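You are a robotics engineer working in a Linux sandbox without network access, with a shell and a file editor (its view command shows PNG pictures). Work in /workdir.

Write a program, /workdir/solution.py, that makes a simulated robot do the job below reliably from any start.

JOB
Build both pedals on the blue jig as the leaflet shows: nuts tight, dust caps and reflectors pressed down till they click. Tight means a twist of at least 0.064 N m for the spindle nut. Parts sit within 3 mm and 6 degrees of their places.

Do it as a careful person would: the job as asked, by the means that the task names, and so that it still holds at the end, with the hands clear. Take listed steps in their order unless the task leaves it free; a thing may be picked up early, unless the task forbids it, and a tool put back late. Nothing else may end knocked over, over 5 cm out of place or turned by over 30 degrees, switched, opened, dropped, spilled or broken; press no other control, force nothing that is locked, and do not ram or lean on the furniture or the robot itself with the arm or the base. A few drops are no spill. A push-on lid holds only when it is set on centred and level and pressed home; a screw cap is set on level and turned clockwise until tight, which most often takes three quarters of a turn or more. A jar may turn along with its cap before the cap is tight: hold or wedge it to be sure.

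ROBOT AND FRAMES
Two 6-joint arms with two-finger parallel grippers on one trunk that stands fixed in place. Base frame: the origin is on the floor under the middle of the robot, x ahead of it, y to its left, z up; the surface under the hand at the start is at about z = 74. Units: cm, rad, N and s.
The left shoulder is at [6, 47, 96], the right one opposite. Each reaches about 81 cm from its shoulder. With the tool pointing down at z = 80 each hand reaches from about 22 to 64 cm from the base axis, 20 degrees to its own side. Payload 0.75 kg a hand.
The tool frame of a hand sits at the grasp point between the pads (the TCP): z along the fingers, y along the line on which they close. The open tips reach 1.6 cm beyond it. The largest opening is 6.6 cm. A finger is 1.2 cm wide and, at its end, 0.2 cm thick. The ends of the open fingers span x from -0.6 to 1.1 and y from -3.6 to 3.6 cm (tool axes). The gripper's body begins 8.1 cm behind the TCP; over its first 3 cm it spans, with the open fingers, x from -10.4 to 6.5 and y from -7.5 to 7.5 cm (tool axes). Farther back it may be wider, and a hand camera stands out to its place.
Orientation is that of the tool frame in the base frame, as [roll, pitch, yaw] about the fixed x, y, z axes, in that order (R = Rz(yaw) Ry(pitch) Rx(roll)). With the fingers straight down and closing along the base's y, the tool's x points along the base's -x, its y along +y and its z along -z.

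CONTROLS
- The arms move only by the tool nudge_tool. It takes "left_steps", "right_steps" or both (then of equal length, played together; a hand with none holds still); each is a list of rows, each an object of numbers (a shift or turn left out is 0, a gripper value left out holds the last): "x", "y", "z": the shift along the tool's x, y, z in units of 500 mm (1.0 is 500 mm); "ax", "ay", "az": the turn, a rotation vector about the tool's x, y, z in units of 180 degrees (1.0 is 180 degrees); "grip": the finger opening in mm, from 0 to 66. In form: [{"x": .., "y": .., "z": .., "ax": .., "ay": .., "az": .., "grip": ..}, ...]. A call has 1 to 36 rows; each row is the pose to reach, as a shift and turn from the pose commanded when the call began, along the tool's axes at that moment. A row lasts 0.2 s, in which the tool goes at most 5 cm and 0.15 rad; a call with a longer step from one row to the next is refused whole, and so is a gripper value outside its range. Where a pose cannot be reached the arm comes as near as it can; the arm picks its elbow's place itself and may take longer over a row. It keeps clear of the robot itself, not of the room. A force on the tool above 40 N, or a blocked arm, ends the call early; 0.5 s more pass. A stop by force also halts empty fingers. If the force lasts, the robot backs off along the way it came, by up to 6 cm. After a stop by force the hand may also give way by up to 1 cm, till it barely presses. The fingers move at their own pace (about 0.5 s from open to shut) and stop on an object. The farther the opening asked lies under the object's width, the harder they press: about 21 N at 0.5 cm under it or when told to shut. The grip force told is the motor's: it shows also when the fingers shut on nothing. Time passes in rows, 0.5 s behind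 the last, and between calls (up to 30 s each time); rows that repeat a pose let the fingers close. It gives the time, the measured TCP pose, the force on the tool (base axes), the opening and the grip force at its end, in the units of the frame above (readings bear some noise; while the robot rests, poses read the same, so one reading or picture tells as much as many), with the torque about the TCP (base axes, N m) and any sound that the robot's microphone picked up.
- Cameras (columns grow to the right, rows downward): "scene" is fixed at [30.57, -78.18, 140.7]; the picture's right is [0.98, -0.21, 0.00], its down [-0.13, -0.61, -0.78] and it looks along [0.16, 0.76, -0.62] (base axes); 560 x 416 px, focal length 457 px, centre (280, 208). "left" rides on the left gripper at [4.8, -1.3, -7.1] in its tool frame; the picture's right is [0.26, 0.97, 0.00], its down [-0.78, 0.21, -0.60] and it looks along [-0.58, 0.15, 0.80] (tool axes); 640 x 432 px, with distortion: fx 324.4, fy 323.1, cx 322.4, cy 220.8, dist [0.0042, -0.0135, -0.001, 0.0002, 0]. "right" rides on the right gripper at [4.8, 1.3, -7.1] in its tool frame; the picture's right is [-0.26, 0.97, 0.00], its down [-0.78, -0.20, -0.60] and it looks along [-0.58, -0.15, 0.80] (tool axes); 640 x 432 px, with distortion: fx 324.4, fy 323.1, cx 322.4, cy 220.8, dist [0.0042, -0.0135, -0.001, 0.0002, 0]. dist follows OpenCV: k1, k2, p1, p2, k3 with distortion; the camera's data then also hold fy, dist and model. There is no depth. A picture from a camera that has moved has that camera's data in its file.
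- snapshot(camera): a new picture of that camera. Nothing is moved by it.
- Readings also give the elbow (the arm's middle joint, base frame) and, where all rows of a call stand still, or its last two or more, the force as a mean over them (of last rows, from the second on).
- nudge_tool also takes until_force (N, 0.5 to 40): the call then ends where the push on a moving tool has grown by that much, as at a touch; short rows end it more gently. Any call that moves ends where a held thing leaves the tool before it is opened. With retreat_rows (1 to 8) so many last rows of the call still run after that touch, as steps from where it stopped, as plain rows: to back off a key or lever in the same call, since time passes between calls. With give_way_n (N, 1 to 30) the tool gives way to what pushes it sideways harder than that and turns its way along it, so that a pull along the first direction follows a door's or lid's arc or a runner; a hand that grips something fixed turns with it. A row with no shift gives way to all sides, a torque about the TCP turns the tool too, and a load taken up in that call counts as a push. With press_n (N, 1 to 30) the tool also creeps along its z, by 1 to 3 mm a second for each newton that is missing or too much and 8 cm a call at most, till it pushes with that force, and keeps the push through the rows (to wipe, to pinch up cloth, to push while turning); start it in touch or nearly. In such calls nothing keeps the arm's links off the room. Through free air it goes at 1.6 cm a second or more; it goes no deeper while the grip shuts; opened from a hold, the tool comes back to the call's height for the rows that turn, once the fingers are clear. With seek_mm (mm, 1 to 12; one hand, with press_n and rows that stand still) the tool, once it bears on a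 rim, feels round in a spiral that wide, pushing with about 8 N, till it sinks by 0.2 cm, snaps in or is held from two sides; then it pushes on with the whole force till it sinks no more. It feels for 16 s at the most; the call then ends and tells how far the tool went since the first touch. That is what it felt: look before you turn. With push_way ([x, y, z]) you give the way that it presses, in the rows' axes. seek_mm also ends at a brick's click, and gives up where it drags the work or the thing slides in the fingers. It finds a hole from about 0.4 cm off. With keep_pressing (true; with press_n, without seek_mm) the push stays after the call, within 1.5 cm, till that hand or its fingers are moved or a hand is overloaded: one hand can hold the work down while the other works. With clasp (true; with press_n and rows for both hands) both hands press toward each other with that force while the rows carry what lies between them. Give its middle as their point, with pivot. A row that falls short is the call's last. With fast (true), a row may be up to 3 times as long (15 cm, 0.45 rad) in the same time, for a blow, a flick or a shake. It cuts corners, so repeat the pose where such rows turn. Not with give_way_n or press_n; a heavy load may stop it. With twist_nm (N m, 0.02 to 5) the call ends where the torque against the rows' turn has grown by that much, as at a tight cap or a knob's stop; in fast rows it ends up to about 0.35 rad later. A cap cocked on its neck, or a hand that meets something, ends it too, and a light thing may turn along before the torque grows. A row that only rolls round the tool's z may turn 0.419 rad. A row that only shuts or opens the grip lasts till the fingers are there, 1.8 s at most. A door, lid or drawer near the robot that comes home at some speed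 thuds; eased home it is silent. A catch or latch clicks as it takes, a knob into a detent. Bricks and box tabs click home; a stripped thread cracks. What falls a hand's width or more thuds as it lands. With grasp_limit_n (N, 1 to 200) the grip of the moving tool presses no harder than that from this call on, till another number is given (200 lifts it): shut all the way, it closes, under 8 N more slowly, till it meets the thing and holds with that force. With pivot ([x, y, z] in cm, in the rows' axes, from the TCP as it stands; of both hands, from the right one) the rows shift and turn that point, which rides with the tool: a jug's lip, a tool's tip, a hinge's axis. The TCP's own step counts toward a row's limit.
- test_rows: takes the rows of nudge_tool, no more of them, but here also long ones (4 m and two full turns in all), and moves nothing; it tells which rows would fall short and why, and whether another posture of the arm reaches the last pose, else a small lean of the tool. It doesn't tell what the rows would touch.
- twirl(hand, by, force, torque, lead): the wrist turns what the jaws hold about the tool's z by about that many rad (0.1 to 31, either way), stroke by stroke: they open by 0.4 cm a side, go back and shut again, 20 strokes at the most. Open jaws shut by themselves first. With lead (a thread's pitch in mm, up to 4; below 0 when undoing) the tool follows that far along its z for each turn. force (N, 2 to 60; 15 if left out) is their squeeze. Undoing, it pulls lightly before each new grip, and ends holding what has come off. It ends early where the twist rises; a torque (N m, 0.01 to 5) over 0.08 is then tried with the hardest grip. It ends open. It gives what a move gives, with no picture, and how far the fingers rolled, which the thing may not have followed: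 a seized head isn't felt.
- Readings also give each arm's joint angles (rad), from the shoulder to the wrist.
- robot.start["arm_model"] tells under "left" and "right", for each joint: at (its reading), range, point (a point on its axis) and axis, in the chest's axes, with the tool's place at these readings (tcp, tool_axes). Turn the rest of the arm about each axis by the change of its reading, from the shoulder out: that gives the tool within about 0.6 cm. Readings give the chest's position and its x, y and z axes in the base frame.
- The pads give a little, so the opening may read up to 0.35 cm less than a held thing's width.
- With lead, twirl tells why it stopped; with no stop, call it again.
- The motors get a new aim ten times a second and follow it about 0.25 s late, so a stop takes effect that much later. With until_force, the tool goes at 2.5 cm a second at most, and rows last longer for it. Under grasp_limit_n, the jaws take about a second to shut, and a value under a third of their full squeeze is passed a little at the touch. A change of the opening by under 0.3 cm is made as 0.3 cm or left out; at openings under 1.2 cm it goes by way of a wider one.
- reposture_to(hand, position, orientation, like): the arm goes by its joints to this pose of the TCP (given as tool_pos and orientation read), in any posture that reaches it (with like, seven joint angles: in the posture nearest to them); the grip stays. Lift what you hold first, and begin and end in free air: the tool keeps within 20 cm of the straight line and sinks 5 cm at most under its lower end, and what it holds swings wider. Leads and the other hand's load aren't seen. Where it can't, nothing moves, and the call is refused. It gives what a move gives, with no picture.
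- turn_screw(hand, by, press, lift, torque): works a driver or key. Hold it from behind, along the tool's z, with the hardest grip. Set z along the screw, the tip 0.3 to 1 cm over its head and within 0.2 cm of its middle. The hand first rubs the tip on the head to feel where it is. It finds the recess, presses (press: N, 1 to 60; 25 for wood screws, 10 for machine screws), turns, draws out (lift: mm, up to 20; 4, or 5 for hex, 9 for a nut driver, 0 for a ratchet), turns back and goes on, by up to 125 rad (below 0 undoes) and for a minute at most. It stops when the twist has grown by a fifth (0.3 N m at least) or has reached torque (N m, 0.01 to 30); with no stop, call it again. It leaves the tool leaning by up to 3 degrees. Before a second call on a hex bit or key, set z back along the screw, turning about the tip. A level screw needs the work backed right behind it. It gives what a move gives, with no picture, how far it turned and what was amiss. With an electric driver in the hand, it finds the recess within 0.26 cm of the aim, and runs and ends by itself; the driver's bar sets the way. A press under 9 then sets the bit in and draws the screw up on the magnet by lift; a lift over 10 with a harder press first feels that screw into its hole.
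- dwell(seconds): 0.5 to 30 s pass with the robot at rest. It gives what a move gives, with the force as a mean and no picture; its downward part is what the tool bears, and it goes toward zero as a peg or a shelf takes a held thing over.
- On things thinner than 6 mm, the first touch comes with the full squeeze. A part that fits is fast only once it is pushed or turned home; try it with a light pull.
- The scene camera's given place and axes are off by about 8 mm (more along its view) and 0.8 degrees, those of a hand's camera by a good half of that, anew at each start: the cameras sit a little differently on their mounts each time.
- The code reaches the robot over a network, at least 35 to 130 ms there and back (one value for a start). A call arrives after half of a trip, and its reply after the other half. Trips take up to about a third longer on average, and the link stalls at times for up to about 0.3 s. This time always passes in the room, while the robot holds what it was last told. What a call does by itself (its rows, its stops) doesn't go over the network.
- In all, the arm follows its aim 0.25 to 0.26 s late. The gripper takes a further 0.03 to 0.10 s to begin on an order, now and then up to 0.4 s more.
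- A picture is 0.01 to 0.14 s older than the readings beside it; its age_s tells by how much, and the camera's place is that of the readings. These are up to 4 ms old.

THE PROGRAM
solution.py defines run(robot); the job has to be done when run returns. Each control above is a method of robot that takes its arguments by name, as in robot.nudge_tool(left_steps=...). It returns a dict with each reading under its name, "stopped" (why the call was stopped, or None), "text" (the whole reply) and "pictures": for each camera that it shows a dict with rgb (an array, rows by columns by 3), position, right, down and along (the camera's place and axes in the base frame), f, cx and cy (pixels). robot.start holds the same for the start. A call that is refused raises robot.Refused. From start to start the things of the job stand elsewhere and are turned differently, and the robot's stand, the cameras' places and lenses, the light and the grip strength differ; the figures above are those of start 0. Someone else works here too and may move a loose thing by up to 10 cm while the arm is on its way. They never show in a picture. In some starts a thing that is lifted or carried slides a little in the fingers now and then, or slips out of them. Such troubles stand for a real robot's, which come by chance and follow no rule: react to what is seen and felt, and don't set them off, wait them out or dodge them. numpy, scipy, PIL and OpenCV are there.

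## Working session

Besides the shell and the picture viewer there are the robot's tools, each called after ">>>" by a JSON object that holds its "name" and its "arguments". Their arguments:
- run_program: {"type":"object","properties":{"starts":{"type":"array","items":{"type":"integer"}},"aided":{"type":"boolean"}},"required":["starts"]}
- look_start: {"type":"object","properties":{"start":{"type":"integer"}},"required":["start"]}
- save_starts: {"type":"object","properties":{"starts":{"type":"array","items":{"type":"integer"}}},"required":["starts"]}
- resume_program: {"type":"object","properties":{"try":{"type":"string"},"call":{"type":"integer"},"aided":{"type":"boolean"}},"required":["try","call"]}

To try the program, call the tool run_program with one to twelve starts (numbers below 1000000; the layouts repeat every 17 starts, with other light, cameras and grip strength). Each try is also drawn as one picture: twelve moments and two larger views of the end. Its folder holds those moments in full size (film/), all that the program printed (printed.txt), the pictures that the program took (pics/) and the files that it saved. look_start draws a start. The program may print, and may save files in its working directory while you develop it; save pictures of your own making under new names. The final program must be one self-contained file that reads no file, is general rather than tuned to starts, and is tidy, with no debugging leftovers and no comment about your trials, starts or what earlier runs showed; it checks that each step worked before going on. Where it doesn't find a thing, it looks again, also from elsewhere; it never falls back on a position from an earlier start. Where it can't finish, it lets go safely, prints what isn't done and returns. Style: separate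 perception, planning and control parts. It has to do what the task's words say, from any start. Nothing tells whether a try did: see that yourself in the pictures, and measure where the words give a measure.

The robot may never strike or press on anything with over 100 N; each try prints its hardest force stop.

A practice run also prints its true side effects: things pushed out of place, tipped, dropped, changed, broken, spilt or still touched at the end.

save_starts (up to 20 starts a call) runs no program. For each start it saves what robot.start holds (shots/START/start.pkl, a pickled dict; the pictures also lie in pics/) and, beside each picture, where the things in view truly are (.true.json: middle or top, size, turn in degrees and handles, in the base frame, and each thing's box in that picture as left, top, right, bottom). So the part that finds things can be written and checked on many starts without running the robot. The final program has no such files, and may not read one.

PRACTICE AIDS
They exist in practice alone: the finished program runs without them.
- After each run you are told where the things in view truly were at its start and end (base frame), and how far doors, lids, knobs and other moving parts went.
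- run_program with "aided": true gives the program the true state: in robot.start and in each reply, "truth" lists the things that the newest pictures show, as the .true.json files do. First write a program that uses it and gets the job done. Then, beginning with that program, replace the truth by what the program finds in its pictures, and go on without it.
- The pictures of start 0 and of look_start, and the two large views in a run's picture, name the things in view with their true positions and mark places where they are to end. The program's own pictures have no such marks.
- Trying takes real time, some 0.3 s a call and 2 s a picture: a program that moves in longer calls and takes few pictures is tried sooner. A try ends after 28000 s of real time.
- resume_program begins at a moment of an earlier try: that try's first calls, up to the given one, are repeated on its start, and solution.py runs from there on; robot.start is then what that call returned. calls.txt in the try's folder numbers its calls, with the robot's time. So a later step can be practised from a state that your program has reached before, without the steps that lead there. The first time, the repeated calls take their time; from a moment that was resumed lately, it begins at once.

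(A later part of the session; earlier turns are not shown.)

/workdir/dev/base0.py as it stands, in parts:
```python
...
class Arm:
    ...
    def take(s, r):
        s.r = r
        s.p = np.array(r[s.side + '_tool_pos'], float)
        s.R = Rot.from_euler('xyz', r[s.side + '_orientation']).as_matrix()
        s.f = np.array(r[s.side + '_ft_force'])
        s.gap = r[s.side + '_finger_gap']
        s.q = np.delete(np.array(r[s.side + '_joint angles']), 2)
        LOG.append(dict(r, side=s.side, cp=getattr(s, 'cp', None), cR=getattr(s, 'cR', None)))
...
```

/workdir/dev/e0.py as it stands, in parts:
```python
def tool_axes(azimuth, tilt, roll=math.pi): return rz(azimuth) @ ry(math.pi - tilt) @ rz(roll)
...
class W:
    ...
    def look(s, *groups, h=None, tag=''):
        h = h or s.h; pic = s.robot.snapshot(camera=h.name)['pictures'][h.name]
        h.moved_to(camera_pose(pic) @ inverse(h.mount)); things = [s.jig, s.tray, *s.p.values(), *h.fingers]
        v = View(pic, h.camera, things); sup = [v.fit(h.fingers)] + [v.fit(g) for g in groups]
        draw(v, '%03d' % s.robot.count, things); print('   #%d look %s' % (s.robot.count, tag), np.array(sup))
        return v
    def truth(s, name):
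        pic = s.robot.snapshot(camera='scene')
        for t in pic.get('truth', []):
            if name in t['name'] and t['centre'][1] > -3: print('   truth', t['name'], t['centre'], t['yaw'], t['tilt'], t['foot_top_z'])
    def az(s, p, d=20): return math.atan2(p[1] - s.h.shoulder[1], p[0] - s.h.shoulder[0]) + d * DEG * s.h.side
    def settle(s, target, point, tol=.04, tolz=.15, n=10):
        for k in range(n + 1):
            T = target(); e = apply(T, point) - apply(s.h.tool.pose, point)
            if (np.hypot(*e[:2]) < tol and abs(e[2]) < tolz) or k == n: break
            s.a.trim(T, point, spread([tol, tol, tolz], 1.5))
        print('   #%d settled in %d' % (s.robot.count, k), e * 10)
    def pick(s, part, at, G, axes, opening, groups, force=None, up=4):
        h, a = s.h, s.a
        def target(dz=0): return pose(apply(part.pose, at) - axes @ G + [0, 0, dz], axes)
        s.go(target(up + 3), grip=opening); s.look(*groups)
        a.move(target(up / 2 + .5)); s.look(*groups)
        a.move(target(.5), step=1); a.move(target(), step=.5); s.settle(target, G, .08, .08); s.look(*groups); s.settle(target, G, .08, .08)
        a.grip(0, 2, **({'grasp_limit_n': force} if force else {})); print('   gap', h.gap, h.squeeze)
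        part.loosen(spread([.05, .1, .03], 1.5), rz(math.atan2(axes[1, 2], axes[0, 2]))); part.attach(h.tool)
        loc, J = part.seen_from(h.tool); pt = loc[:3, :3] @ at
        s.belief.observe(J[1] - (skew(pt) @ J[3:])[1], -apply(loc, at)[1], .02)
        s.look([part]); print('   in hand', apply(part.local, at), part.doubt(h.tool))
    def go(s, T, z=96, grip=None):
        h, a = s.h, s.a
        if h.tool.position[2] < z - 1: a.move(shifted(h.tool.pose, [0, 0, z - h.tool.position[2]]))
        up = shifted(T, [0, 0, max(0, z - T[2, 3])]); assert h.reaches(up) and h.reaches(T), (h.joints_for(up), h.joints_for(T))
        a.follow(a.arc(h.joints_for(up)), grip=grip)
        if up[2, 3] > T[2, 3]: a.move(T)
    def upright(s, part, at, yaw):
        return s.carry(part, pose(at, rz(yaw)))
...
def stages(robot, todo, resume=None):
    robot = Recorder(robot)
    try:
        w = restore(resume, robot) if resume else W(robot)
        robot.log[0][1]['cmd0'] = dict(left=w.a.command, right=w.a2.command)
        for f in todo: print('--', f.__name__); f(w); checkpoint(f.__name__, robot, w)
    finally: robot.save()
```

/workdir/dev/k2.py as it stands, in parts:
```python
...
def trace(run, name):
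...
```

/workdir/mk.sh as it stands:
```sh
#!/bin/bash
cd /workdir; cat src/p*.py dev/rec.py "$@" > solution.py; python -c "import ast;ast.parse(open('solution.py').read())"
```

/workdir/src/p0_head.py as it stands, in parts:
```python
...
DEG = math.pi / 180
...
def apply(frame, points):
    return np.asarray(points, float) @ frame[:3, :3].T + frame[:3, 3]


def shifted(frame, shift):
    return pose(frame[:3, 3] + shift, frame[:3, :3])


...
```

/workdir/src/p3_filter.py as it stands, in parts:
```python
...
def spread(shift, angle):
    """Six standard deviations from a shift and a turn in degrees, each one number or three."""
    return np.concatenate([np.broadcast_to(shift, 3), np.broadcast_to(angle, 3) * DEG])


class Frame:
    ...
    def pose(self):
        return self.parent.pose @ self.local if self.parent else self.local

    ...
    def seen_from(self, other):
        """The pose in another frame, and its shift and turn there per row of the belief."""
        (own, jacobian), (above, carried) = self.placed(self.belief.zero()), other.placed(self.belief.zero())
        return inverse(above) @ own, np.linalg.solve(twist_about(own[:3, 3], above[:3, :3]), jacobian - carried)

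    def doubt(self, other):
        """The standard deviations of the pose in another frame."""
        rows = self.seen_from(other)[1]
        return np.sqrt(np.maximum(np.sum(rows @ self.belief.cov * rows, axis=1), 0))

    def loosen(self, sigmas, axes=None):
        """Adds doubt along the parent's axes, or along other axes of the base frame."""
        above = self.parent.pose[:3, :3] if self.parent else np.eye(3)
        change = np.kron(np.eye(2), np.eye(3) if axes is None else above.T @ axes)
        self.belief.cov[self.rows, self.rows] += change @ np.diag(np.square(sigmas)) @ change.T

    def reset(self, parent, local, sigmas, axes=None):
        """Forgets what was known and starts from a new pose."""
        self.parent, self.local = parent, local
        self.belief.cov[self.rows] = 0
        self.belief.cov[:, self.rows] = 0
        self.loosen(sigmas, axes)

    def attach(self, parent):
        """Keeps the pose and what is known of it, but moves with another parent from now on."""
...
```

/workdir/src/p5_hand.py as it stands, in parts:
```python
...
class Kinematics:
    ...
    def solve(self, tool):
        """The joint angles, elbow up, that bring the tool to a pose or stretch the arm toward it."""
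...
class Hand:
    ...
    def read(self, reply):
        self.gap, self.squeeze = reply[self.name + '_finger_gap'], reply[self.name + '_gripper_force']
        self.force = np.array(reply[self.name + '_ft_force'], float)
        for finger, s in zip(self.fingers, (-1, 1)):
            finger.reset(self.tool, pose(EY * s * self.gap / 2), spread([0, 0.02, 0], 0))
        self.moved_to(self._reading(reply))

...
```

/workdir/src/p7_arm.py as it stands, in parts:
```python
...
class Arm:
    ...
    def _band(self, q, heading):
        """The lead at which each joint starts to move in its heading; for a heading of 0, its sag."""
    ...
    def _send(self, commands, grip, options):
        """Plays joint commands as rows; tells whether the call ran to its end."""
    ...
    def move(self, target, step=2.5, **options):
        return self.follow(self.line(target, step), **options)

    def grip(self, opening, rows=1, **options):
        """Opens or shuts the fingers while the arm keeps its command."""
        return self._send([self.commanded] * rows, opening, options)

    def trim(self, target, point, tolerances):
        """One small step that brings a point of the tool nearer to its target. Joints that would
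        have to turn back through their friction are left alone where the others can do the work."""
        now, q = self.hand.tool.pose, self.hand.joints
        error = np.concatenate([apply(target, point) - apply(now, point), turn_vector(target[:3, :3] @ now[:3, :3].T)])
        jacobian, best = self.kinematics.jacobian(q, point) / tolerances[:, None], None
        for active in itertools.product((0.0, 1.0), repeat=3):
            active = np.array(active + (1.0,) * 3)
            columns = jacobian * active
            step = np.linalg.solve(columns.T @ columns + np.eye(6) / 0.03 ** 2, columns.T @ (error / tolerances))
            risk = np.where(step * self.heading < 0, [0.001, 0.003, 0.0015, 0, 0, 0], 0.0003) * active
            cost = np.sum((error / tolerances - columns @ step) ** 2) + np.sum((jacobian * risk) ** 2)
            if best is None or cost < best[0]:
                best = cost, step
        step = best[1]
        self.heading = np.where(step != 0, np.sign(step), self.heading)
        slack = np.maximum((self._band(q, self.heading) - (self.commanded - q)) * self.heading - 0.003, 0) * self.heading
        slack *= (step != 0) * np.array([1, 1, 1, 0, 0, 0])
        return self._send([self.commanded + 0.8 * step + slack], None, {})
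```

```bash
cd /workdir
python - <<'E'
s=open('src/p7_arm.py').read()
a=s.index("    def trim(")
s=s[:a]+'''    def edge(self, point, across, down=0.0, wiggle=0.0):
        """One small step of a point of the tool, on top of the command. Waist and wrist take it across,
        since they have little friction; the whole arm takes it down."""
        q, command = self.hand.joints, self.commanded
        jacobian = self.kinematics.jacobian(q, point)

        def sideways(shift):
            columns = jacobian[:2] * [1, 0, 0.15, 0.4, 1, 0]
            return columns.T @ np.linalg.solve(columns @ columns.T + np.eye(2), shift) * [1, 0, 0.15, 0.4, 1, 0]

        step = sideways(across)
        if down:
            sink = np.linalg.solve(jacobian.T @ jacobian + 0.002 * np.eye(6), -down * jacobian[2])
            self.heading = np.sign(sink)
            slack = (self._band(q, self.heading) - (command - q))[1] * self.heading[1]
            step += sink + np.eye(6)[1] * max(slack - 0.004, 0) * self.heading[1]
        loop = [sideways(wiggle * np.array([math.cos(a), math.sin(a)])) for a in np.arange(6) * math.pi / 3] if wiggle else []
        return self._send([command + step + extra for extra in loop + [0]], None, {})

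    def pressing(self, point):
        """How far the command lies below a point of the tool, beyond what sag and friction take."""
        q = self.hand.joints
        return -self.kinematics.jacobian(q, point)[2] @ (self.commanded - q - self._band(q, self.heading))


'''
open('src/p7_arm.py','w').write(s)
s=open('dev/e0.py').read()
a=s.index("    def settle("); b=s.index("    def pick(")
s=s[:a]+'''    def settle(s, target, point, tol=.06, tolz=.12, n=6):
        for k in range(n + 1):
            T = target(); e = apply(T, point) - apply(s.h.tool.pose, point)
            if (np.hypot(*e[:2]) < tol and abs(e[2]) < tolz) or k == n: break
            s.a.edge(point, .7 * e[:2], -.7 * e[2] if abs(e[2]) > tolz else 0)
        print('   #%d settled in %d' % (s.robot.count, k), e * 10)
    def lower(s, part, frame, at, floor, press=.5, n=14, wig=.15):
        for k in range(n):
            loc = part.seen_from(frame)[0][:3, 3] - at; point = part.local[:3, 3]; e = -frame.pose[:3, :3] @ loc; pr = s.a.pressing(point)
            print('   #%d lower' % s.robot.count, loc * 10, 'press %.1f' % (pr * 10), s.h.force)
            if loc[2] < floor: return True
            s.a.edge(point, .7 * e[:2], np.clip(press - pr, 0, .3), wig if pr > press - .15 else 0)
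'''+s[b:]
open('dev/e0.py','w').write(s)
E
cat > dev/e2.py <<'E'
def body_on(w):
    h, a, part, sp = w.h, w.a, w.p['body'], w.p['spindle']
    tgt = lambda z: w.upright(part, apply(sp.pose, [0, 0, z]), -90 * DEG)
    w.settle(lambda: tgt(13), part.local[:3, 3], .08, .3)
    if not w.lower(part, sp, [0, 0, 12.6], -1.3): return
    for z in (9, 7, 5.2):
        a.move(tgt(z), step=.6, free=False); e = part.seen_from(sp)[0][:3, 3]; print(z, e, h.force)
        if e[2] > z + .6: break
    w.lower(part, sp, [0, 0, 2.3], 0, n=16)
    w.look([w.jig], [part]); w.truth('body'); e = part.seen_from(sp)[0][:3, 3]
    if e[2] < 4:
        a.move(tgt(e[2] + .05)); part.attach(sp); a.grip(4.5); w.truth('body'); part.loosen(spread([.1, .1, .3], 2)); w.look([w.jig], [part]); print(part.local[:3, 2:].T)
        a.move(shifted(h.tool.pose, [0, 0, 5])); w.look([w.jig, sp], [part])
        c = apply(sp.pose, [0, 0, 15]); w.go(pose(c, tool_axes(w.az(c), 33 * DEG))); w.look([w.jig, sp], [part]); print(part.local[:3, 2:].T)
def run(robot): stages(robot, [body_on], '/workdir/runs/017_start7/ck_body.pkl')
E
./mk.sh dev/e0.py dev/e2.py
```

```text
(no output)
```

>>> {"name": "resume_program", "arguments": {"try": "017_start7", "call": 196, "aided": true}}

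```text
start 7: the program ran to its end; ended at 252 s after 16 calls; force stops 0; side effects: pd body is still touched; picture: runs/019_start7/film.png
truly, at the start (base frame, cm): pedal spindle middle [63.8, 16.9, 81.7], turned -97.0 degrees; dust seal middle [48.7, 18.7, 76.4], turned -97.0 degrees; inner bearing middle [49.4, 24.5, 76.5], turned -97.0 degrees; pedal body middle [50.5, 46.3, 78.4], turned -74.0 degrees; outer bearing middle [50.1, 30.3, 76.5], turned -97.0 degrees; spindle washer middle [50.8, 36.0, 76.4], turned -97.0 degrees; pedal spindle middle [65.9, -14.3, 81.7], turned -91.0 degrees; dust seal middle [50.7, -14.1, 76.4], turned -91.0 degrees; inner bearing middle [50.6, -19.9, 76.5], turned -91.0 degrees; pedal body middle [55.3, -40.2, 78.4], turned 56.0 degrees; outer bearing middle [50.5, -25.7, 76.5], turned -91.0 degrees; spindle washer middle [50.5, -31.5, 76.4], turned -91.0 degrees; spindle nut middle [55.9, 17.9, 76.6], turned -97.0 degrees; dust cap middle [40.9, 16.4, 75.0], turned -35.0 degrees; pedal reflector middle [57.3, 29.6, 78.5], turned -97.0 degrees; pedal reflector middle [58.0, 35.4, 78.5], turned -97.0 degrees
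truly, at the end (base frame, cm): pedal spindle middle [54.0, 7.8, 81.5], turned -91.0 degrees; dust seal middle [54.0, 7.8, 77.6], turned -151.0 degrees; inner bearing middle [54.0, 7.8, 78.0], turned -149.0 degrees; pedal body middle [54.2, 7.6, 92.3], turned -91.0 degrees; outer bearing middle [50.1, 30.3, 76.5], turned -97.0 degrees; spindle washer middle [50.8, 36.0, 76.4], turned -97.0 degrees; pedal spindle middle [65.9, -14.3, 81.7], turned -91.0 degrees; dust seal middle [50.7, -14.1, 76.4], turned -91.0 degrees; inner bearing middle [50.6, -19.9, 76.5], turned -91.0 degrees; pedal body middle [55.3, -40.2, 78.4], turned 56.0 degrees; outer bearing middle [50.5, -25.7, 76.5], turned -91.0 degrees; spindle washer middle [50.5, -31.5, 76.4], turned -91.0 degrees; spindle nut middle [55.9, 17.9, 76.6], turned -97.0 degrees; dust cap middle [40.9, 16.4, 75.0], turned -35.0 degrees; pedal reflector middle [57.3, 29.6, 78.5], turned -97.0 degrees; pedal reflector middle [58.0, 35.4, 78.5], turned -97.0 degrees
-- body_on
   #198 settled in 2 [ 0.37  0.02 -1.12]
   #198 lower [-0.36 -0.01  5.13] press 1.5 [-2.8  1.8 -0.4]
   #199 lower [ 0.05 -0.96  4.13] press 7.3 [ 7.8 -3.7  0.6]
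   #200 lower [-2.08  0.29 -0.09] press 3.2 [ 4.6 -1.9 -1.4]
   #201 lower [-0.42 -0.22 -1.31] press 3.3 [ 8.9 -5.3 -0.3]
   #202 lower [-0.26 -0.49 -1.41] press 4.5 [ 8.6 -5.1  0.5]
   #203 lower [ 1.59 -0.53  0.41] press 6.6 [ 0.2 -0.8 -1. ]
   #204 lower [-1.81  1.32 -2.51] press 3.8 [-1.7  1.4 -2.7]
   #205 lower [ 1.29 -0.31 -1.09] press 5.5 [-0.6 -0.9 -1.9]
   #206 lower [0.51 0.37 0.  ] press 6.7 [ 1.5 -1.3 -1.6]
   #207 lower [ 0.3  -0.12  2.42] press 9.2 [-5.6  2.3 -2.8]
   #208 lower [0.16 0.06 1.72] press 8.5 [-4.3  2.2 -3.5]
   #209 lower [-0.75  0.6  -0.09] press 6.7 [ 7.9 -4.1 -0.2]
   #210 lower [-1.13  0.42 -1.  ] press 5.6 [-0.6 -0.3 -2.2]
   #211 lower [ 1.6  -1.51  1.33] press 7.8 [ 7.3 -4.1  0.1]
== checkpoint body_on call 212
```

```bash
cd /workdir; sed -i 's/press=.5, n=14/press=1.1, n=14/' dev/e0.py; ./mk.sh dev/e0.py dev/e2.py
```

```text
(no output)
```

>>> {"name": "resume_program", "arguments": {"try": "017_start7", "call": 196, "aided": true}}

```text
start 7: the program ran to its end; ended at 270 s after 40 calls; force stops 0; side effects: none; picture: runs/020_start7/film.png
truly, at the start (base frame, cm): pedal spindle middle [63.8, 16.9, 81.7], turned -97.0 degrees; dust seal middle [48.7, 18.7, 76.4], turned -97.0 degrees; inner bearing middle [49.4, 24.5, 76.5], turned -97.0 degrees; pedal body middle [50.5, 46.3, 78.4], turned -74.0 degrees; outer bearing middle [50.1, 30.3, 76.5], turned -97.0 degrees; spindle washer middle [50.8, 36.0, 76.4], turned -97.0 degrees; pedal spindle middle [65.9, -14.3, 81.7], turned -91.0 degrees; dust seal middle [50.7, -14.1, 76.4], turned -91.0 degrees; inner bearing middle [50.6, -19.9, 76.5], turned -91.0 degrees; pedal body middle [55.3, -40.2, 78.4], turned 56.0 degrees; outer bearing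 middle [50.5, -25.7, 76.5], turned -91.0 degrees; spindle washer middle [50.5, -31.5, 76.4], turned -91.0 degrees; spindle nut middle [55.9, 17.9, 76.6], turned -97.0 degrees; dust cap middle [40.9, 16.4, 75.0], turned -35.0 degrees; pedal reflector middle [57.3, 29.6, 78.5], turned -97.0 degrees; pedal reflector middle [58.0, 35.4, 78.5], turned -97.0 degrees
truly, at the end (base frame, cm): pedal spindle middle [54.0, 7.8, 81.5], turned -91.0 degrees; pedal body middle [54.1, 7.8, 82.2], turned -90.0 degrees; outer bearing middle [50.1, 30.3, 76.5], turned -97.0 degrees; spindle washer middle [50.8, 36.0, 76.4], turned -97.0 degrees; pedal spindle middle [65.9, -14.3, 81.7], turned -91.0 degrees; dust seal middle [50.7, -14.1, 76.4], turned -91.0 degrees; inner bearing middle [50.6, -19.9, 76.5], turned -91.0 degrees; pedal body middle [55.3, -40.2, 78.4], turned 56.0 degrees; outer bearing middle [50.5, -25.7, 76.5], turned -91.0 degrees; spindle washer middle [50.5, -31.5, 76.4], turned -91.0 degrees; dust cap middle [40.9, 16.4, 75.0], turned -35.0 degrees; pedal reflector middle [57.3, 29.6, 78.5], turned -97.0 degrees; pedal reflector middle [58.0, 35.4, 78.5], turned -97.0 degrees; spindle nut middle [57.9, -14.2, 76.6], turned -91.0 degrees; dust cap middle [61.4, 5.1, 75.0], turned -65.0 degrees; pedal reflector middle [57.7, -26.0, 78.5], turned -91.0 degrees
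-- body_on
   #198 settled in 2 [-0.17  0.23 -1.23]
   #198 lower [ 0.17 -0.23  5.23] press 1.6 [-2.5  1.6 -0.2]
   #199 lower [-0.12 -0.01  5.03] press 8.7 [ 5.8 -3.5  0.2]
   #200 lower [-0.4   0.19  3.62] press 8.4 [ 7.2 -3.6  0.9]
   #201 lower [-0.55  0.61  0.51] press 7.8 [ 7.7 -3.8 -0.4]
   #202 lower [-0.25  0.04 -2.21] press 8.1 [ 7.6 -4.9 -0.1]
   #203 lower [-0.79  0.03 -7.53] press 5.7 [ 8.  -4.8  0.7]
   #204 lower [  0.51   0.14 -12.06] press -0.5 [ 3.2 -1.2  0.4]
   #205 lower [  1.05   0.06 -15.47] press -0.9 [ 2.6 -2.2  1.8]
9 [0.18 0.1  9.07] [ 9.  -4.6 -0.1]
7 [ 0.29 -0.06  7.44] [ 0.2 -0.6  0.9]
5.2 [ 0.23 -0.07  5.53] [-0.3 -0.4  1.6]
   #208 lower [ 2.28 -0.7  32.31] press 3.3 [-0.3 -0.4  1.6]
   #209 lower [ 0.85 -0.11 26.58] press 2.7 [1.4 0.1 1.1]
   #210 lower [ 0.79  0.01 25.27] press 4.5 [ 1.4 -0.5  1.2]
   #211 lower [ 0.15  0.57 21.75] press 4.0 [ 0.7 -0.5  1.2]
   #212 lower [ 0.45  0.58 18.74] press 4.0 [ 0.3 -0.8  1.9]
   #213 lower [ 0.39  0.92 15.73] press 3.9 [0.9 0.1 0.8]
   #214 lower [-0.15  1.06 13.02] press 4.2 [1.8 1.2 1.4]
   #215 lower [-0.05  1.08 10.11] press 4.2 [0.5 0.7 1.2]
   #216 lower [-1.35  1.3   4.19] press 1.2 [-3.9  2.6 -0.1]
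   #217 lower [-0.7   0.9   3.39] press 3.2 [-7.7  5.4  3.7]
   #218 lower [ 0.72 -0.58  3.5 ] press 6.2 [-3.9  3.5  4.2]
   #219 lower [ 1.46 -2.99  3.72] press 9.5 [-1.3  2.3  7.1]
   #220 lower [ 1.37 -3.62  3.69] press 11.4 [-3.   1.5  6.6]
   #221 lower [ 0.81 -2.9   3.48] press 11.6 [-1.1  0.5  6.9]
   #222 lower [ 0.71 -2.79  3.48] press 11.9 [ 2.7 -1.   7.1]
   #223 lower [ 0.29 -1.17  3.57] press 12.2 [ 1.9 -1.3  8.6]
   #225 look  [0.72 0.85 0.41]
   truth pedal body [54.1, 7.7, 82.2] -90.0 1 [77.8, 86.7]
   truth pedal body [54.1, 7.8, 82.2] -90.0 0 [77.8, 86.6]
   #230 look  [0.9  0.87 0.63]
[[ 0.01 -0.01  1.  ]
 [ 0.01  0.1   2.68]]
   #232 look  [0.92 0.78 0.72]
   #236 look  [0.88 0.85 0.82]
[[ 0.01 -0.01  1.  ]
 [-0.01  0.12  2.7 ]]
== checkpoint body_on call 236
```

```bash
cd /workdir; cat > dev/e2.py <<'E'
def ring_top(w, name, short, mid, force):
    h, a, part, sp, body = w.h, w.a, w.p[name], w.p['spindle'], w.p['body']; G = np.array([.12, 0, 1.2])
    w.pick(part, np.array([0, 0, mid]), G, tool_axes(w.az(part.position, 40), 33 * DEG), 3.0, [[w.tray] + [w.p[n] for n in ('washer', 'outer bearing', 'nut') if w.p[n].parent is w.tray]], force, up=2)
    a.move(shifted(h.tool.pose, [0, 0, 2.5]), step=.6); w.look([part]); w.truth(short); print(part.pose[:3, 2:].T)
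    R = tool_axes(w.az(sp.position, 20), 33 * DEG); c = lambda: apply(part.local, [0, 0, 0])
    tgt = lambda z: pose(apply(sp.pose, [0, 0, z]) - R @ c(), R)
    w.go(shifted(tgt(15), [2, 0, 0]), z=93); w.look([w.jig, sp, body], [part]); a.move(tgt(13.3), step=.5); w.look([w.jig, sp, body], [part])
    w.settle(lambda: tgt(13.1), c(), .06, .3); w.look([w.jig, sp, body], [part]); w.truth(short); print(part.pose[:3, 2:].T, part.doubt(sp))
def ring_down(w, name, short, seat):
    h, a, part, sp, body = w.h, w.a, w.p[name], w.p['spindle'], w.p['body']
    ok = w.lower(part, sp, [0, 0, 12.6], -.6); w.look([w.jig, sp, body], [part]); w.truth(short)
    if ok:
        a.grip(2.6); w.truth(short); part.reset(sp, pose([0, 0, seat]), spread([.03, .03, .3], 2)); w.look([w.jig, body, sp], [part]); print(part.local[:3, 2:].T)
        a.move(shifted(h.tool.pose, [0, 0, 3])); w.look([w.jig, sp, body], [part])
def outer(w): ring_top(w, 'outer bearing', 'outer', .25, 15)
def outer_on(w): ring_down(w, 'outer bearing', 'outer', 11)
def washer(w): ring_top(w, 'washer', 'washer', .1, 15)
def washer_on(w): ring_down(w, 'washer', 'washer', 11.5)
def run(robot): stages(robot, [outer, outer_on, washer, washer_on], '/workdir/runs/020_start7/ck_body_on.pkl')
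E
./mk.sh dev/e0.py dev/e2.py
```

```text
(no output)
```

>>> {"name": "resume_program", "arguments": {"try": "020_start7", "call": 236, "aided": true}}

```text
start 7: the program ran to its end; ended at 387 s after 100 calls; force stops 0; side effects: pd body is still touched; pd outer is still touched; pd washer is still touched; picture: runs/021_start7/film.png
truly, at the start (base frame, cm): pedal spindle middle [63.8, 16.9, 81.7], turned -97.0 degrees; dust seal middle [48.7, 18.7, 76.4], turned -97.0 degrees; inner bearing middle [49.4, 24.5, 76.5], turned -97.0 degrees; pedal body middle [50.5, 46.3, 78.4], turned -74.0 degrees; outer bearing middle [50.1, 30.3, 76.5], turned -97.0 degrees; spindle washer middle [50.8, 36.0, 76.4], turned -97.0 degrees; pedal spindle middle [65.9, -14.3, 81.7], turned -91.0 degrees; dust seal middle [50.7, -14.1, 76.4], turned -91.0 degrees; inner bearing middle [50.6, -19.9, 76.5], turned -91.0 degrees; pedal body middle [55.3, -40.2, 78.4], turned 56.0 degrees; outer bearing middle [50.5, -25.7, 76.5], turned -91.0 degrees; spindle washer middle [50.5, -31.5, 76.4], turned -91.0 degrees; spindle nut middle [55.9, 17.9, 76.6], turned -97.0 degrees; dust cap middle [40.9, 16.4, 75.0], turned -35.0 degrees; pedal reflector middle [57.3, 29.6, 78.5], turned -97.0 degrees; pedal reflector middle [58.0, 35.4, 78.5], turned -97.0 degrees
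truly, at the end (base frame, cm): pedal spindle middle [54.0, 7.8, 81.5], turned -90.0 degrees; pedal body middle [54.0, 7.8, 82.3], turned -86.0 degrees; outer bearing middle [53.7, 7.2, 87.3], turned 169.0 degrees; spindle washer middle [53.9, 7.6, 88.0], turned -131.0 degrees; pedal spindle middle [65.9, -14.3, 81.7], turned -91.0 degrees; dust seal middle [50.7, -14.1, 76.4], turned -91.0 degrees; inner bearing middle [50.6, -19.9, 76.5], turned -91.0 degrees; pedal body middle [55.3, -40.2, 78.4], turned 56.0 degrees; outer bearing middle [50.5, -25.7, 76.5], turned -91.0 degrees; spindle washer middle [50.5, -31.5, 76.4], turned -91.0 degrees; spindle nut middle [56.0, 17.8, 76.6], turned -97.0 degrees; dust cap middle [40.9, 16.4, 75.0], turned -35.0 degrees; pedal reflector middle [57.3, 29.5, 78.5], turned -97.0 degrees; pedal reflector middle [58.0, 35.3, 78.5], turned -97.0 degrees; spindle nut middle [57.9, -14.2, 76.6], turned -91.0 degrees; dust cap middle [61.4, 5.1, 75.0], turned -65.0 degrees
.7 [ 0.3 -1.4  7.5]
   #275 lower [-0.12  0.47 -0.09] press 9.5 [-3.2  1.3  8.2]
   #276 lower [-0.34  0.48 -1.71] press 9.2 [-3.2  2.4  8.2]
   #277 lower [ 1.32  0.11 -1.72] press 10.8 [0.6 0.  7.4]
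   #278 lower [ 0.08  0.01 -3.63] press 9.4 [ 1.7 -0.8  8. ]
   #279 lower [ 0.27 -0.09 -3.73] press 10.9 [ 1.2 -1.4  8. ]
   #280 lower [-0.63  0.28 -4.37] press 10.5 [-0.1  1.   8.4]
   #281 lower [ 0.59 -0.3  -4.8 ] press 10.3 [ 0.7 -0.7  7.3]
   #282 lower [-0.46  0.22 -6.65] press 9.4 [ 0.9 -1.7  6.7]
   #283 look  [0.8  0.8  0.23]
   truth outer bearing [53.8, 7.6, 88.0] -127.0 6 [87.7, 88.4]
   truth outer bearing [53.7, 7.3, 87.4] -91.0 87 [86.5, 88.2]
   #287 look  [0.85 0.76 0.  ]
[[ 0.  0.  1.]
 [ 0.  0. 11.]]
   #289 look  [0.87 0.79 0.  ]
== checkpoint outer_on call 289
-- washer
   #293 look  [0.97 0.9 ]
   #295 look  [0.97 0.91]
   #303 settled in 6 [-0.3  -0.02 -0.1 ]
   #304 look  [0.97 0.83]
   #305 settled in 1 [-0.02  0.09  0.11]
   gap 1.48 12.6
   #307 look  [0.94 0.8 ]
   in hand [0.27 0.02 1.29] [0.02 0.01 0.04 0.03 0.03 0.03]
   #309 look  [0.95 0.67]
   truth spindle washer [50.9, 35.5, 79.0] -96.0 3 [78.8, 79.1]
[[ 0.02  0.02  1.  ]
 [51.01 35.51 78.83]]
   #314 look  [0.83 0.71 0.92]
   #316 look  [0.8  0.8  0.79]
   #318 settled in 2 [-0.19 -0.21 -2.21]
   #319 look  [0.82 0.81 0.76]
   truth spindle washer [53.9, 7.6, 88.6] -142.0 3 [88.5, 88.7]
[[ 0.01 -0.    1.  ]
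 [54.    7.54 88.37]] [0.01 0.02 0.05 0.02 0.02 0.04]
== checkpoint washer call 320
-- washer_on
   #320 lower [-1.08 -1.44  6.91] press 1.0 [ 4.9 -4.5 -1.8]
   #321 lower [ 0.95 -0.04  6.99] press 0.9 [ 1.2 -0.5  1.7]
   #322 lower [ 1.14 -0.46  4.71] press 1.9 [ 0.8 -1.6  1.8]
   #323 lower [-1.14 -0.7   1.72] press 2.3 [0.9 0.9 3.3]
   #324 lower [-0.84 -1.26  1.47] press 4.9 [ 0.2 -0.8  3.2]
   #325 lower [ 0.77 -2.06  1.26] press 7.8 [ 0.  -0.8  5.2]
   #326 lower [ 1.71 -1.57  0.82] press 11.1 [ 0.  -0.7  7.8]
   #327 lower [-0.82  0.72 -2.35] press 8.8 [ 0.2 -0.9  6.3]
   #328 lower [-0.42  0.38 -2.42] press 10.5 [-0.2  0.   6.7]
   #329 lower [ 0.4  -0.48 -2.61] press 10.6 [-1.3  0.4  8.6]
   #330 lower [ 0.6  -0.39 -3.01] press 10.8 [ 0.6 -1.3  6.9]
   #331 lower [-0.01  0.41 -3.59] press 10.7 [-1.1  0.   6.3]
   #332 lower [-0.23  0.06 -4.47] press 10.0 [ 1.6 -1.6  6.3]
   #333 lower [ 0.59 -0.   -4.89] press 10.5 [ 0.8 -1.1  8.1]
   #335 look  [0.8  0.64 0.09]
   truth spindle washer [53.9, 7.6, 88.0] -131.0 15 [87.7, 88.3]
== checkpoint washer_on call 336
```

```bash
cd /workdir; head -32 runs/021_start7/printed.txt | cut -c1-130; python dev/vs.py 021 3 2.2 r265:250,110,170,150 265 r283 r232 r316 316 2>&1 | tail -1; ls runs/021_start7/v | tr '\n' ' '
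```

```text
-- outer
   #240 look  [0.96 0.83]
   #242 look  [0.96 0.88]
   #247 settled in 3 [-0.17  0.61 -0.21]
   #248 look  [0.96 0.84]
   #254 settled in 6 [0.85 1.69 0.36]
   gap 1.48 12.3
   #256 look  [0.93 0.87]
   in hand [0.12 0.01 1.32] [0.02 0.01 0.04 0.03 0.02 0.03]
   #258 look  [0.93 0.67]
   truth outer bearing [50.2, 29.7, 79.1] -89.0 3 [78.8, 79.4]
[[ 0.02  0.01  1.  ]
 [50.28 29.66 78.98]]
   #263 look  [0.86 0.82 0.77]
   #265 look  [0.79 0.83 0.78]
   #268 settled in 3 [ 0.35 -0.29  0.82]
   #269 look  [0.82 0.82 0.79]
   truth outer bearing [53.9, 7.6, 88.1] -127.0 3 [87.8, 88.4]
[[ 0.02 -0.03  1.  ]
 [53.94  7.57 88.01]] [0.02 0.02 0.05 0.02 0.02 0.04]
== checkpoint outer call 270
-- outer_on
   #270 lower [-1.53 -1.22  3.23] press -1.8 [-1.9  1.9  0. ]
   #271 lower [0.38 0.4  2.5 ] press 0.3 [-1.8  1.3  1.7]
   #272 lower [ 1.29 -0.87  2.76] press 3.6 [-1.5  1.1  3.3]
   #273 lower [ 2.53 -0.85  2.64] press 7.0 [ 0.7 -0.4  4.9]
   #274 lower [ 2.96 -0.33  2.35] press 10.7 [ 0.3 -1.4  7.5]
   #275 lower [-0.12  0.47 -0.09] press 9.5 [-3.2  1.3  8.2]
   #276 lower [-0.34  0.48 -1.71] press 9.2 [-3.2  2.4  8.2]
   #277 lower [ 1.32  0.11 -1.72] press 10.8 [0.6 0.  7.4]
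   #278 lower [ 0.08  0.01 -3.63] press 9.4 [ 1.7 -0.8  8. ]
   #279 lower [ 0.27 -0.09 -3.73] press 10.9 [ 1.2 -1.4  8. ]
IndexError: list index out of range
240.jpg 242.jpg 248.jpg 256.jpg 258.jpg 263.jpg 265.jpg 269.jpg 283.jpg 287.jpg 289.jpg 293.jpg 295.jpg 304.jpg 307.jpg 309.jpg 314.jpg 316.jpg 319.jpg 335.jpg 
```

```bash
cd /workdir; python dev/vs.py 021 3 2.2 r263:250,110,170,150 263 r269 269 r283 r287
```

```text
(no output)
```

View /workdir/tmp/a.png

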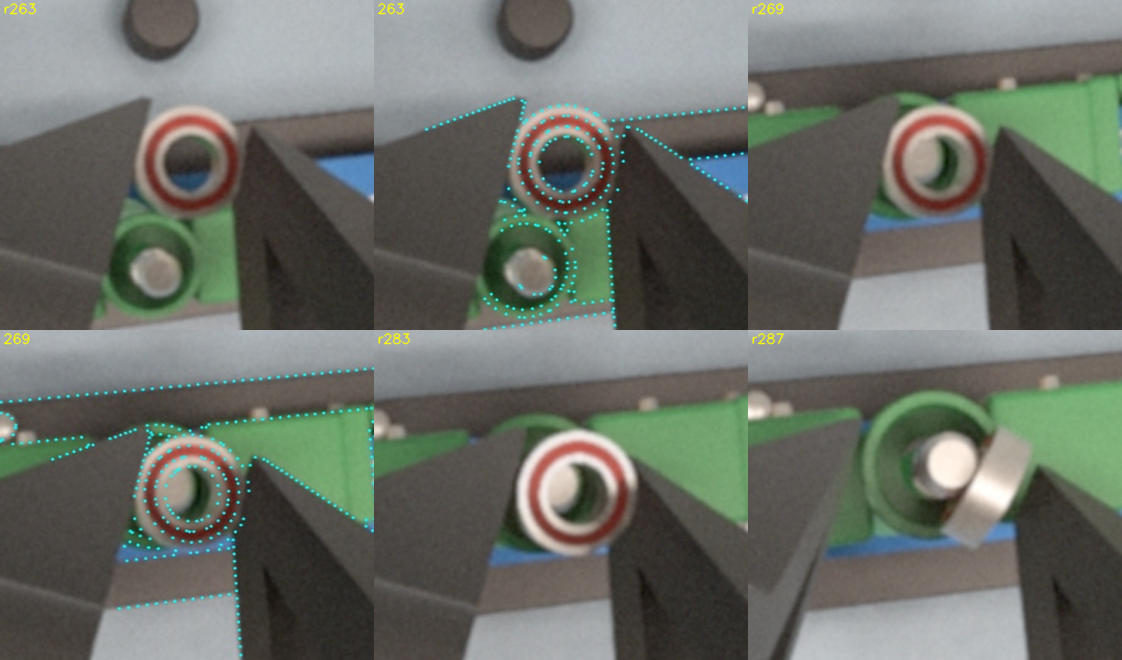

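```bash
cd /workdir; cat > /tmp/t.py <<'E'
exec(open('/workdir/dev/k2.py').read().split("if __name__")[0])
T = trace('018_start7','left')[3:]; F = lambda v: ' '.join('%4.0f' % x for x in v); n=0
for a,b in zip(T,T[1:]):
    dc=(b['qc']-a['qc'])*1e3
    if abs(dc[1])>3 and np.abs(np.delete(dc,1)).max()<.2:
        n+=1
        if n%3==0: print(b['i'],'dc1 %.0f'%dc[1],'|dq', F((b['q']-a['q'])*1e3), '|e0', F((a['qc']-a['q'])*1e3),'|e', F((b['qc']-b['q'])*1e3), '|dp', ' '.join('%4.1f'%v for v in (b['p'][:3,3]-a['p'][:3,3])*10), a['r']['left_ft_force'], b['r']['left_ft_force'])
E
python /tmp/t.py
```

```text
34 dc1 -13 |dq   -0   -0    0    1   -3   -1 |e0   -3   -2   16   -7  -17    6 |e   -2  -15   15   -8  -14    7 |dp  0.3 -0.3  0.1 [-2.9, 4.2, -0.3] [0.3, 0.4, -0.5]
73 dc1 -16 |dq   -1    1    4   -1   -3   -0 |e0   -1    3   17  -11   -7    8 |e   -0  -14   13  -10   -4    8 |dp  0.0  0.7 -1.7 [1.2, -0.5, 1.0] [3.4, -2.7, -0.2]
112 dc1 -17 |dq    0    1   -2   -2   -7    0 |e0   -0    5    4  -13   -9   11 |e   -1  -13    6  -11   -2   11 |dp  1.0 -1.3  0.7 [-2.1, 2.1, 1.5] [1.8, -1.2, -0.1]
142 dc1 -21 |dq    4    1   -1   -2    7    4 |e0    7   12   -1  -10    2   13 |e    3  -11   -0   -8   -5   10 |dp -1.9 -0.5 -1.1 [0.9, -0.8, 1.8] [1.1, -0.2, -0.9]
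181 dc1 -19 |dq    0    0  -13   -0    7   -0 |e0    6    9  -16  -10    6    6 |e    6  -10   -3  -10   -2    7 |dp  1.8 -1.4  4.4 [-3.7, 5.5, 0.9] [0.4, 0.3, 0.3]
220 dc1 -18 |dq    0    1   -1    0    1   -6 |e0    3    8    3   -5   -2    1 |e    3  -10    4   -5   -3    7 |dp -0.1  0.0 -0.2 [0.8, -0.2, 1.6] [3.3, -2.8, -0.2]
260 dc1 -18 |dq    0   -0    2   -2    9    1 |e0    2    8    3  -13    1   11 |e    2  -10    2  -11   -8   10 |dp -0.8  1.5 -1.6 [1.4, -0.3, 0.3] [0.0, 0.6, -1.7]
290 dc1 20 |dq    0   -1   16  -15  -14   17 |e0   -2  -31   12  -14  -11   14 |e   -2  -10   -4    1    3   -3 |dp  0.4  1.5 -3.9 [6.9, -8.9, 0.2] [5.6, -5.6, 0.0]
329 dc1 -17 |dq   -1   -0    1   11    4  -10 |e0   -3    7    5   -1   -3    3 |e   -2  -10    3  -13   -7   13 |dp -1.1  0.2 -1.1 [1.3, -1.3, 1.9] [-1.6, 1.4, -0.6]
368 dc1 -13 |dq   -0   -1    2    0   -4   -2 |e0   -4    0   -1   -7   -8    5 |e   -4  -12   -3   -7   -4    7 |dp  0.3 -0.2  0.4 [-6.2, 7.2, 0.7] [-1.6, 2.0, -0.8]
407 dc1 -16 |dq   -1    1   -8    1    5   -5 |e0   -4    7   -6   -5   -6    3 |e   -3  -10    2   -6  -11    9 |dp  0.8 -0.1  2.2 [-3.5, 5.0, 0.5] [-3.5, 4.5, -1.6]
437 dc1 -20 |dq   -0    1   -1   -7   10    9 |e0    1   11  -16  -11    7   10 |e    1  -10  -14   -3   -3    1 |dp  0.3  2.0 -1.0 [1.6, -2.0, 1.2] [-2.1, 3.2, -1.8]
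476 dc1 -22 |dq   -1   -2   -2    0    2   -1 |e0   -1   11  -21   -5    9    2 |e   -1  -10  -19   -5    7    4 |dp  0.4  0.1  1.9 [-4.7, 5.5, -0.6] [-0.5, 0.1, -1.7]
516 dc1 -20 |dq    1    1   -8  -13   -1   10 |e0   -1   11  -13  -20  -10   15 |e   -2   -9   -5   -6   -8    5 |dp  2.7 -1.2  2.8 [-4.7, 4.5, 1.3] [-2.0, 1.3, -0.8]
555 dc1 -17 |dq    0    1    4   -2    1    1 |e0   -2    7    7  -11   -7    9 |e   -2  -11    3   -9   -7    8 |dp -1.2  1.1 -2.4 [0.6, -1.5, 1.8] [2.8, -3.1, -1.4]
585 dc1 -17 |dq    2    0    1   -9   -1   11 |e0    3    6   12  -14  -12   15 |e    1  -11   11   -5  -11    4 |dp -0.3 -0.1 -0.3 [0.1, -0.8, 1.2] [3.1, -2.5, -0.6]
624 dc1 -15 |dq    0    0  -10   -3    8    4 |e0    3    3  -13  -12    6   14 |e    2  -12   -3   -9   -1    9 |dp  1.5 -1.1  2.7 [-3.9, 3.4, 1.0] [-2.6, 2.6, -0.4]
663 dc1 -15 |dq    0    0   -2    5   -1   -6 |e0   -2    1   -4  -14   -9   10 |e   -2  -14   -2  -20   -7   16 |dp  0.2 -1.0  0.6 [-3.5, 3.2, 0.8] [-1.6, 1.9, -0.3]
702 dc1 -18 |dq   -1    0   -1  -12    4   15 |e0   -2    7    5  -17   -2   17 |e   -1  -12    6   -5   -7    2 |dp  0.5  1.5 -0.3 [0.6, -0.7, 1.1] [2.1, -1.5, -0.5]
732 dc1 17 |dq    0    0    1    0  -11   -2 |e0   -2  -31   19  -15  -20   11 |e   -3  -14   18  -15   -9   12 |dp  1.1 -1.1  0.8 [5.3, -5.1, -2.2] [2.2, -3.0, 0.0]
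```

```bash
cd /workdir
python dev/vs.py 015 3 6 r96:315,100,60,70 r94:310,60,60,70; cp tmp/a.png tmp/b.png;  python dev/vs.py 020 3 6 r232:300,60,60,70 r236:290,130,60,70; python -c "
import cv2,numpy as np
a,b=cv2.imread('/workdir/tmp/a.png'),cv2.imread('/workdir/tmp/b.png'); cv2.imwrite('/workdir/tmp/a.png',np.hstack([b[:,:720],a[:,:720]]))"
```

```text
(no output)
```

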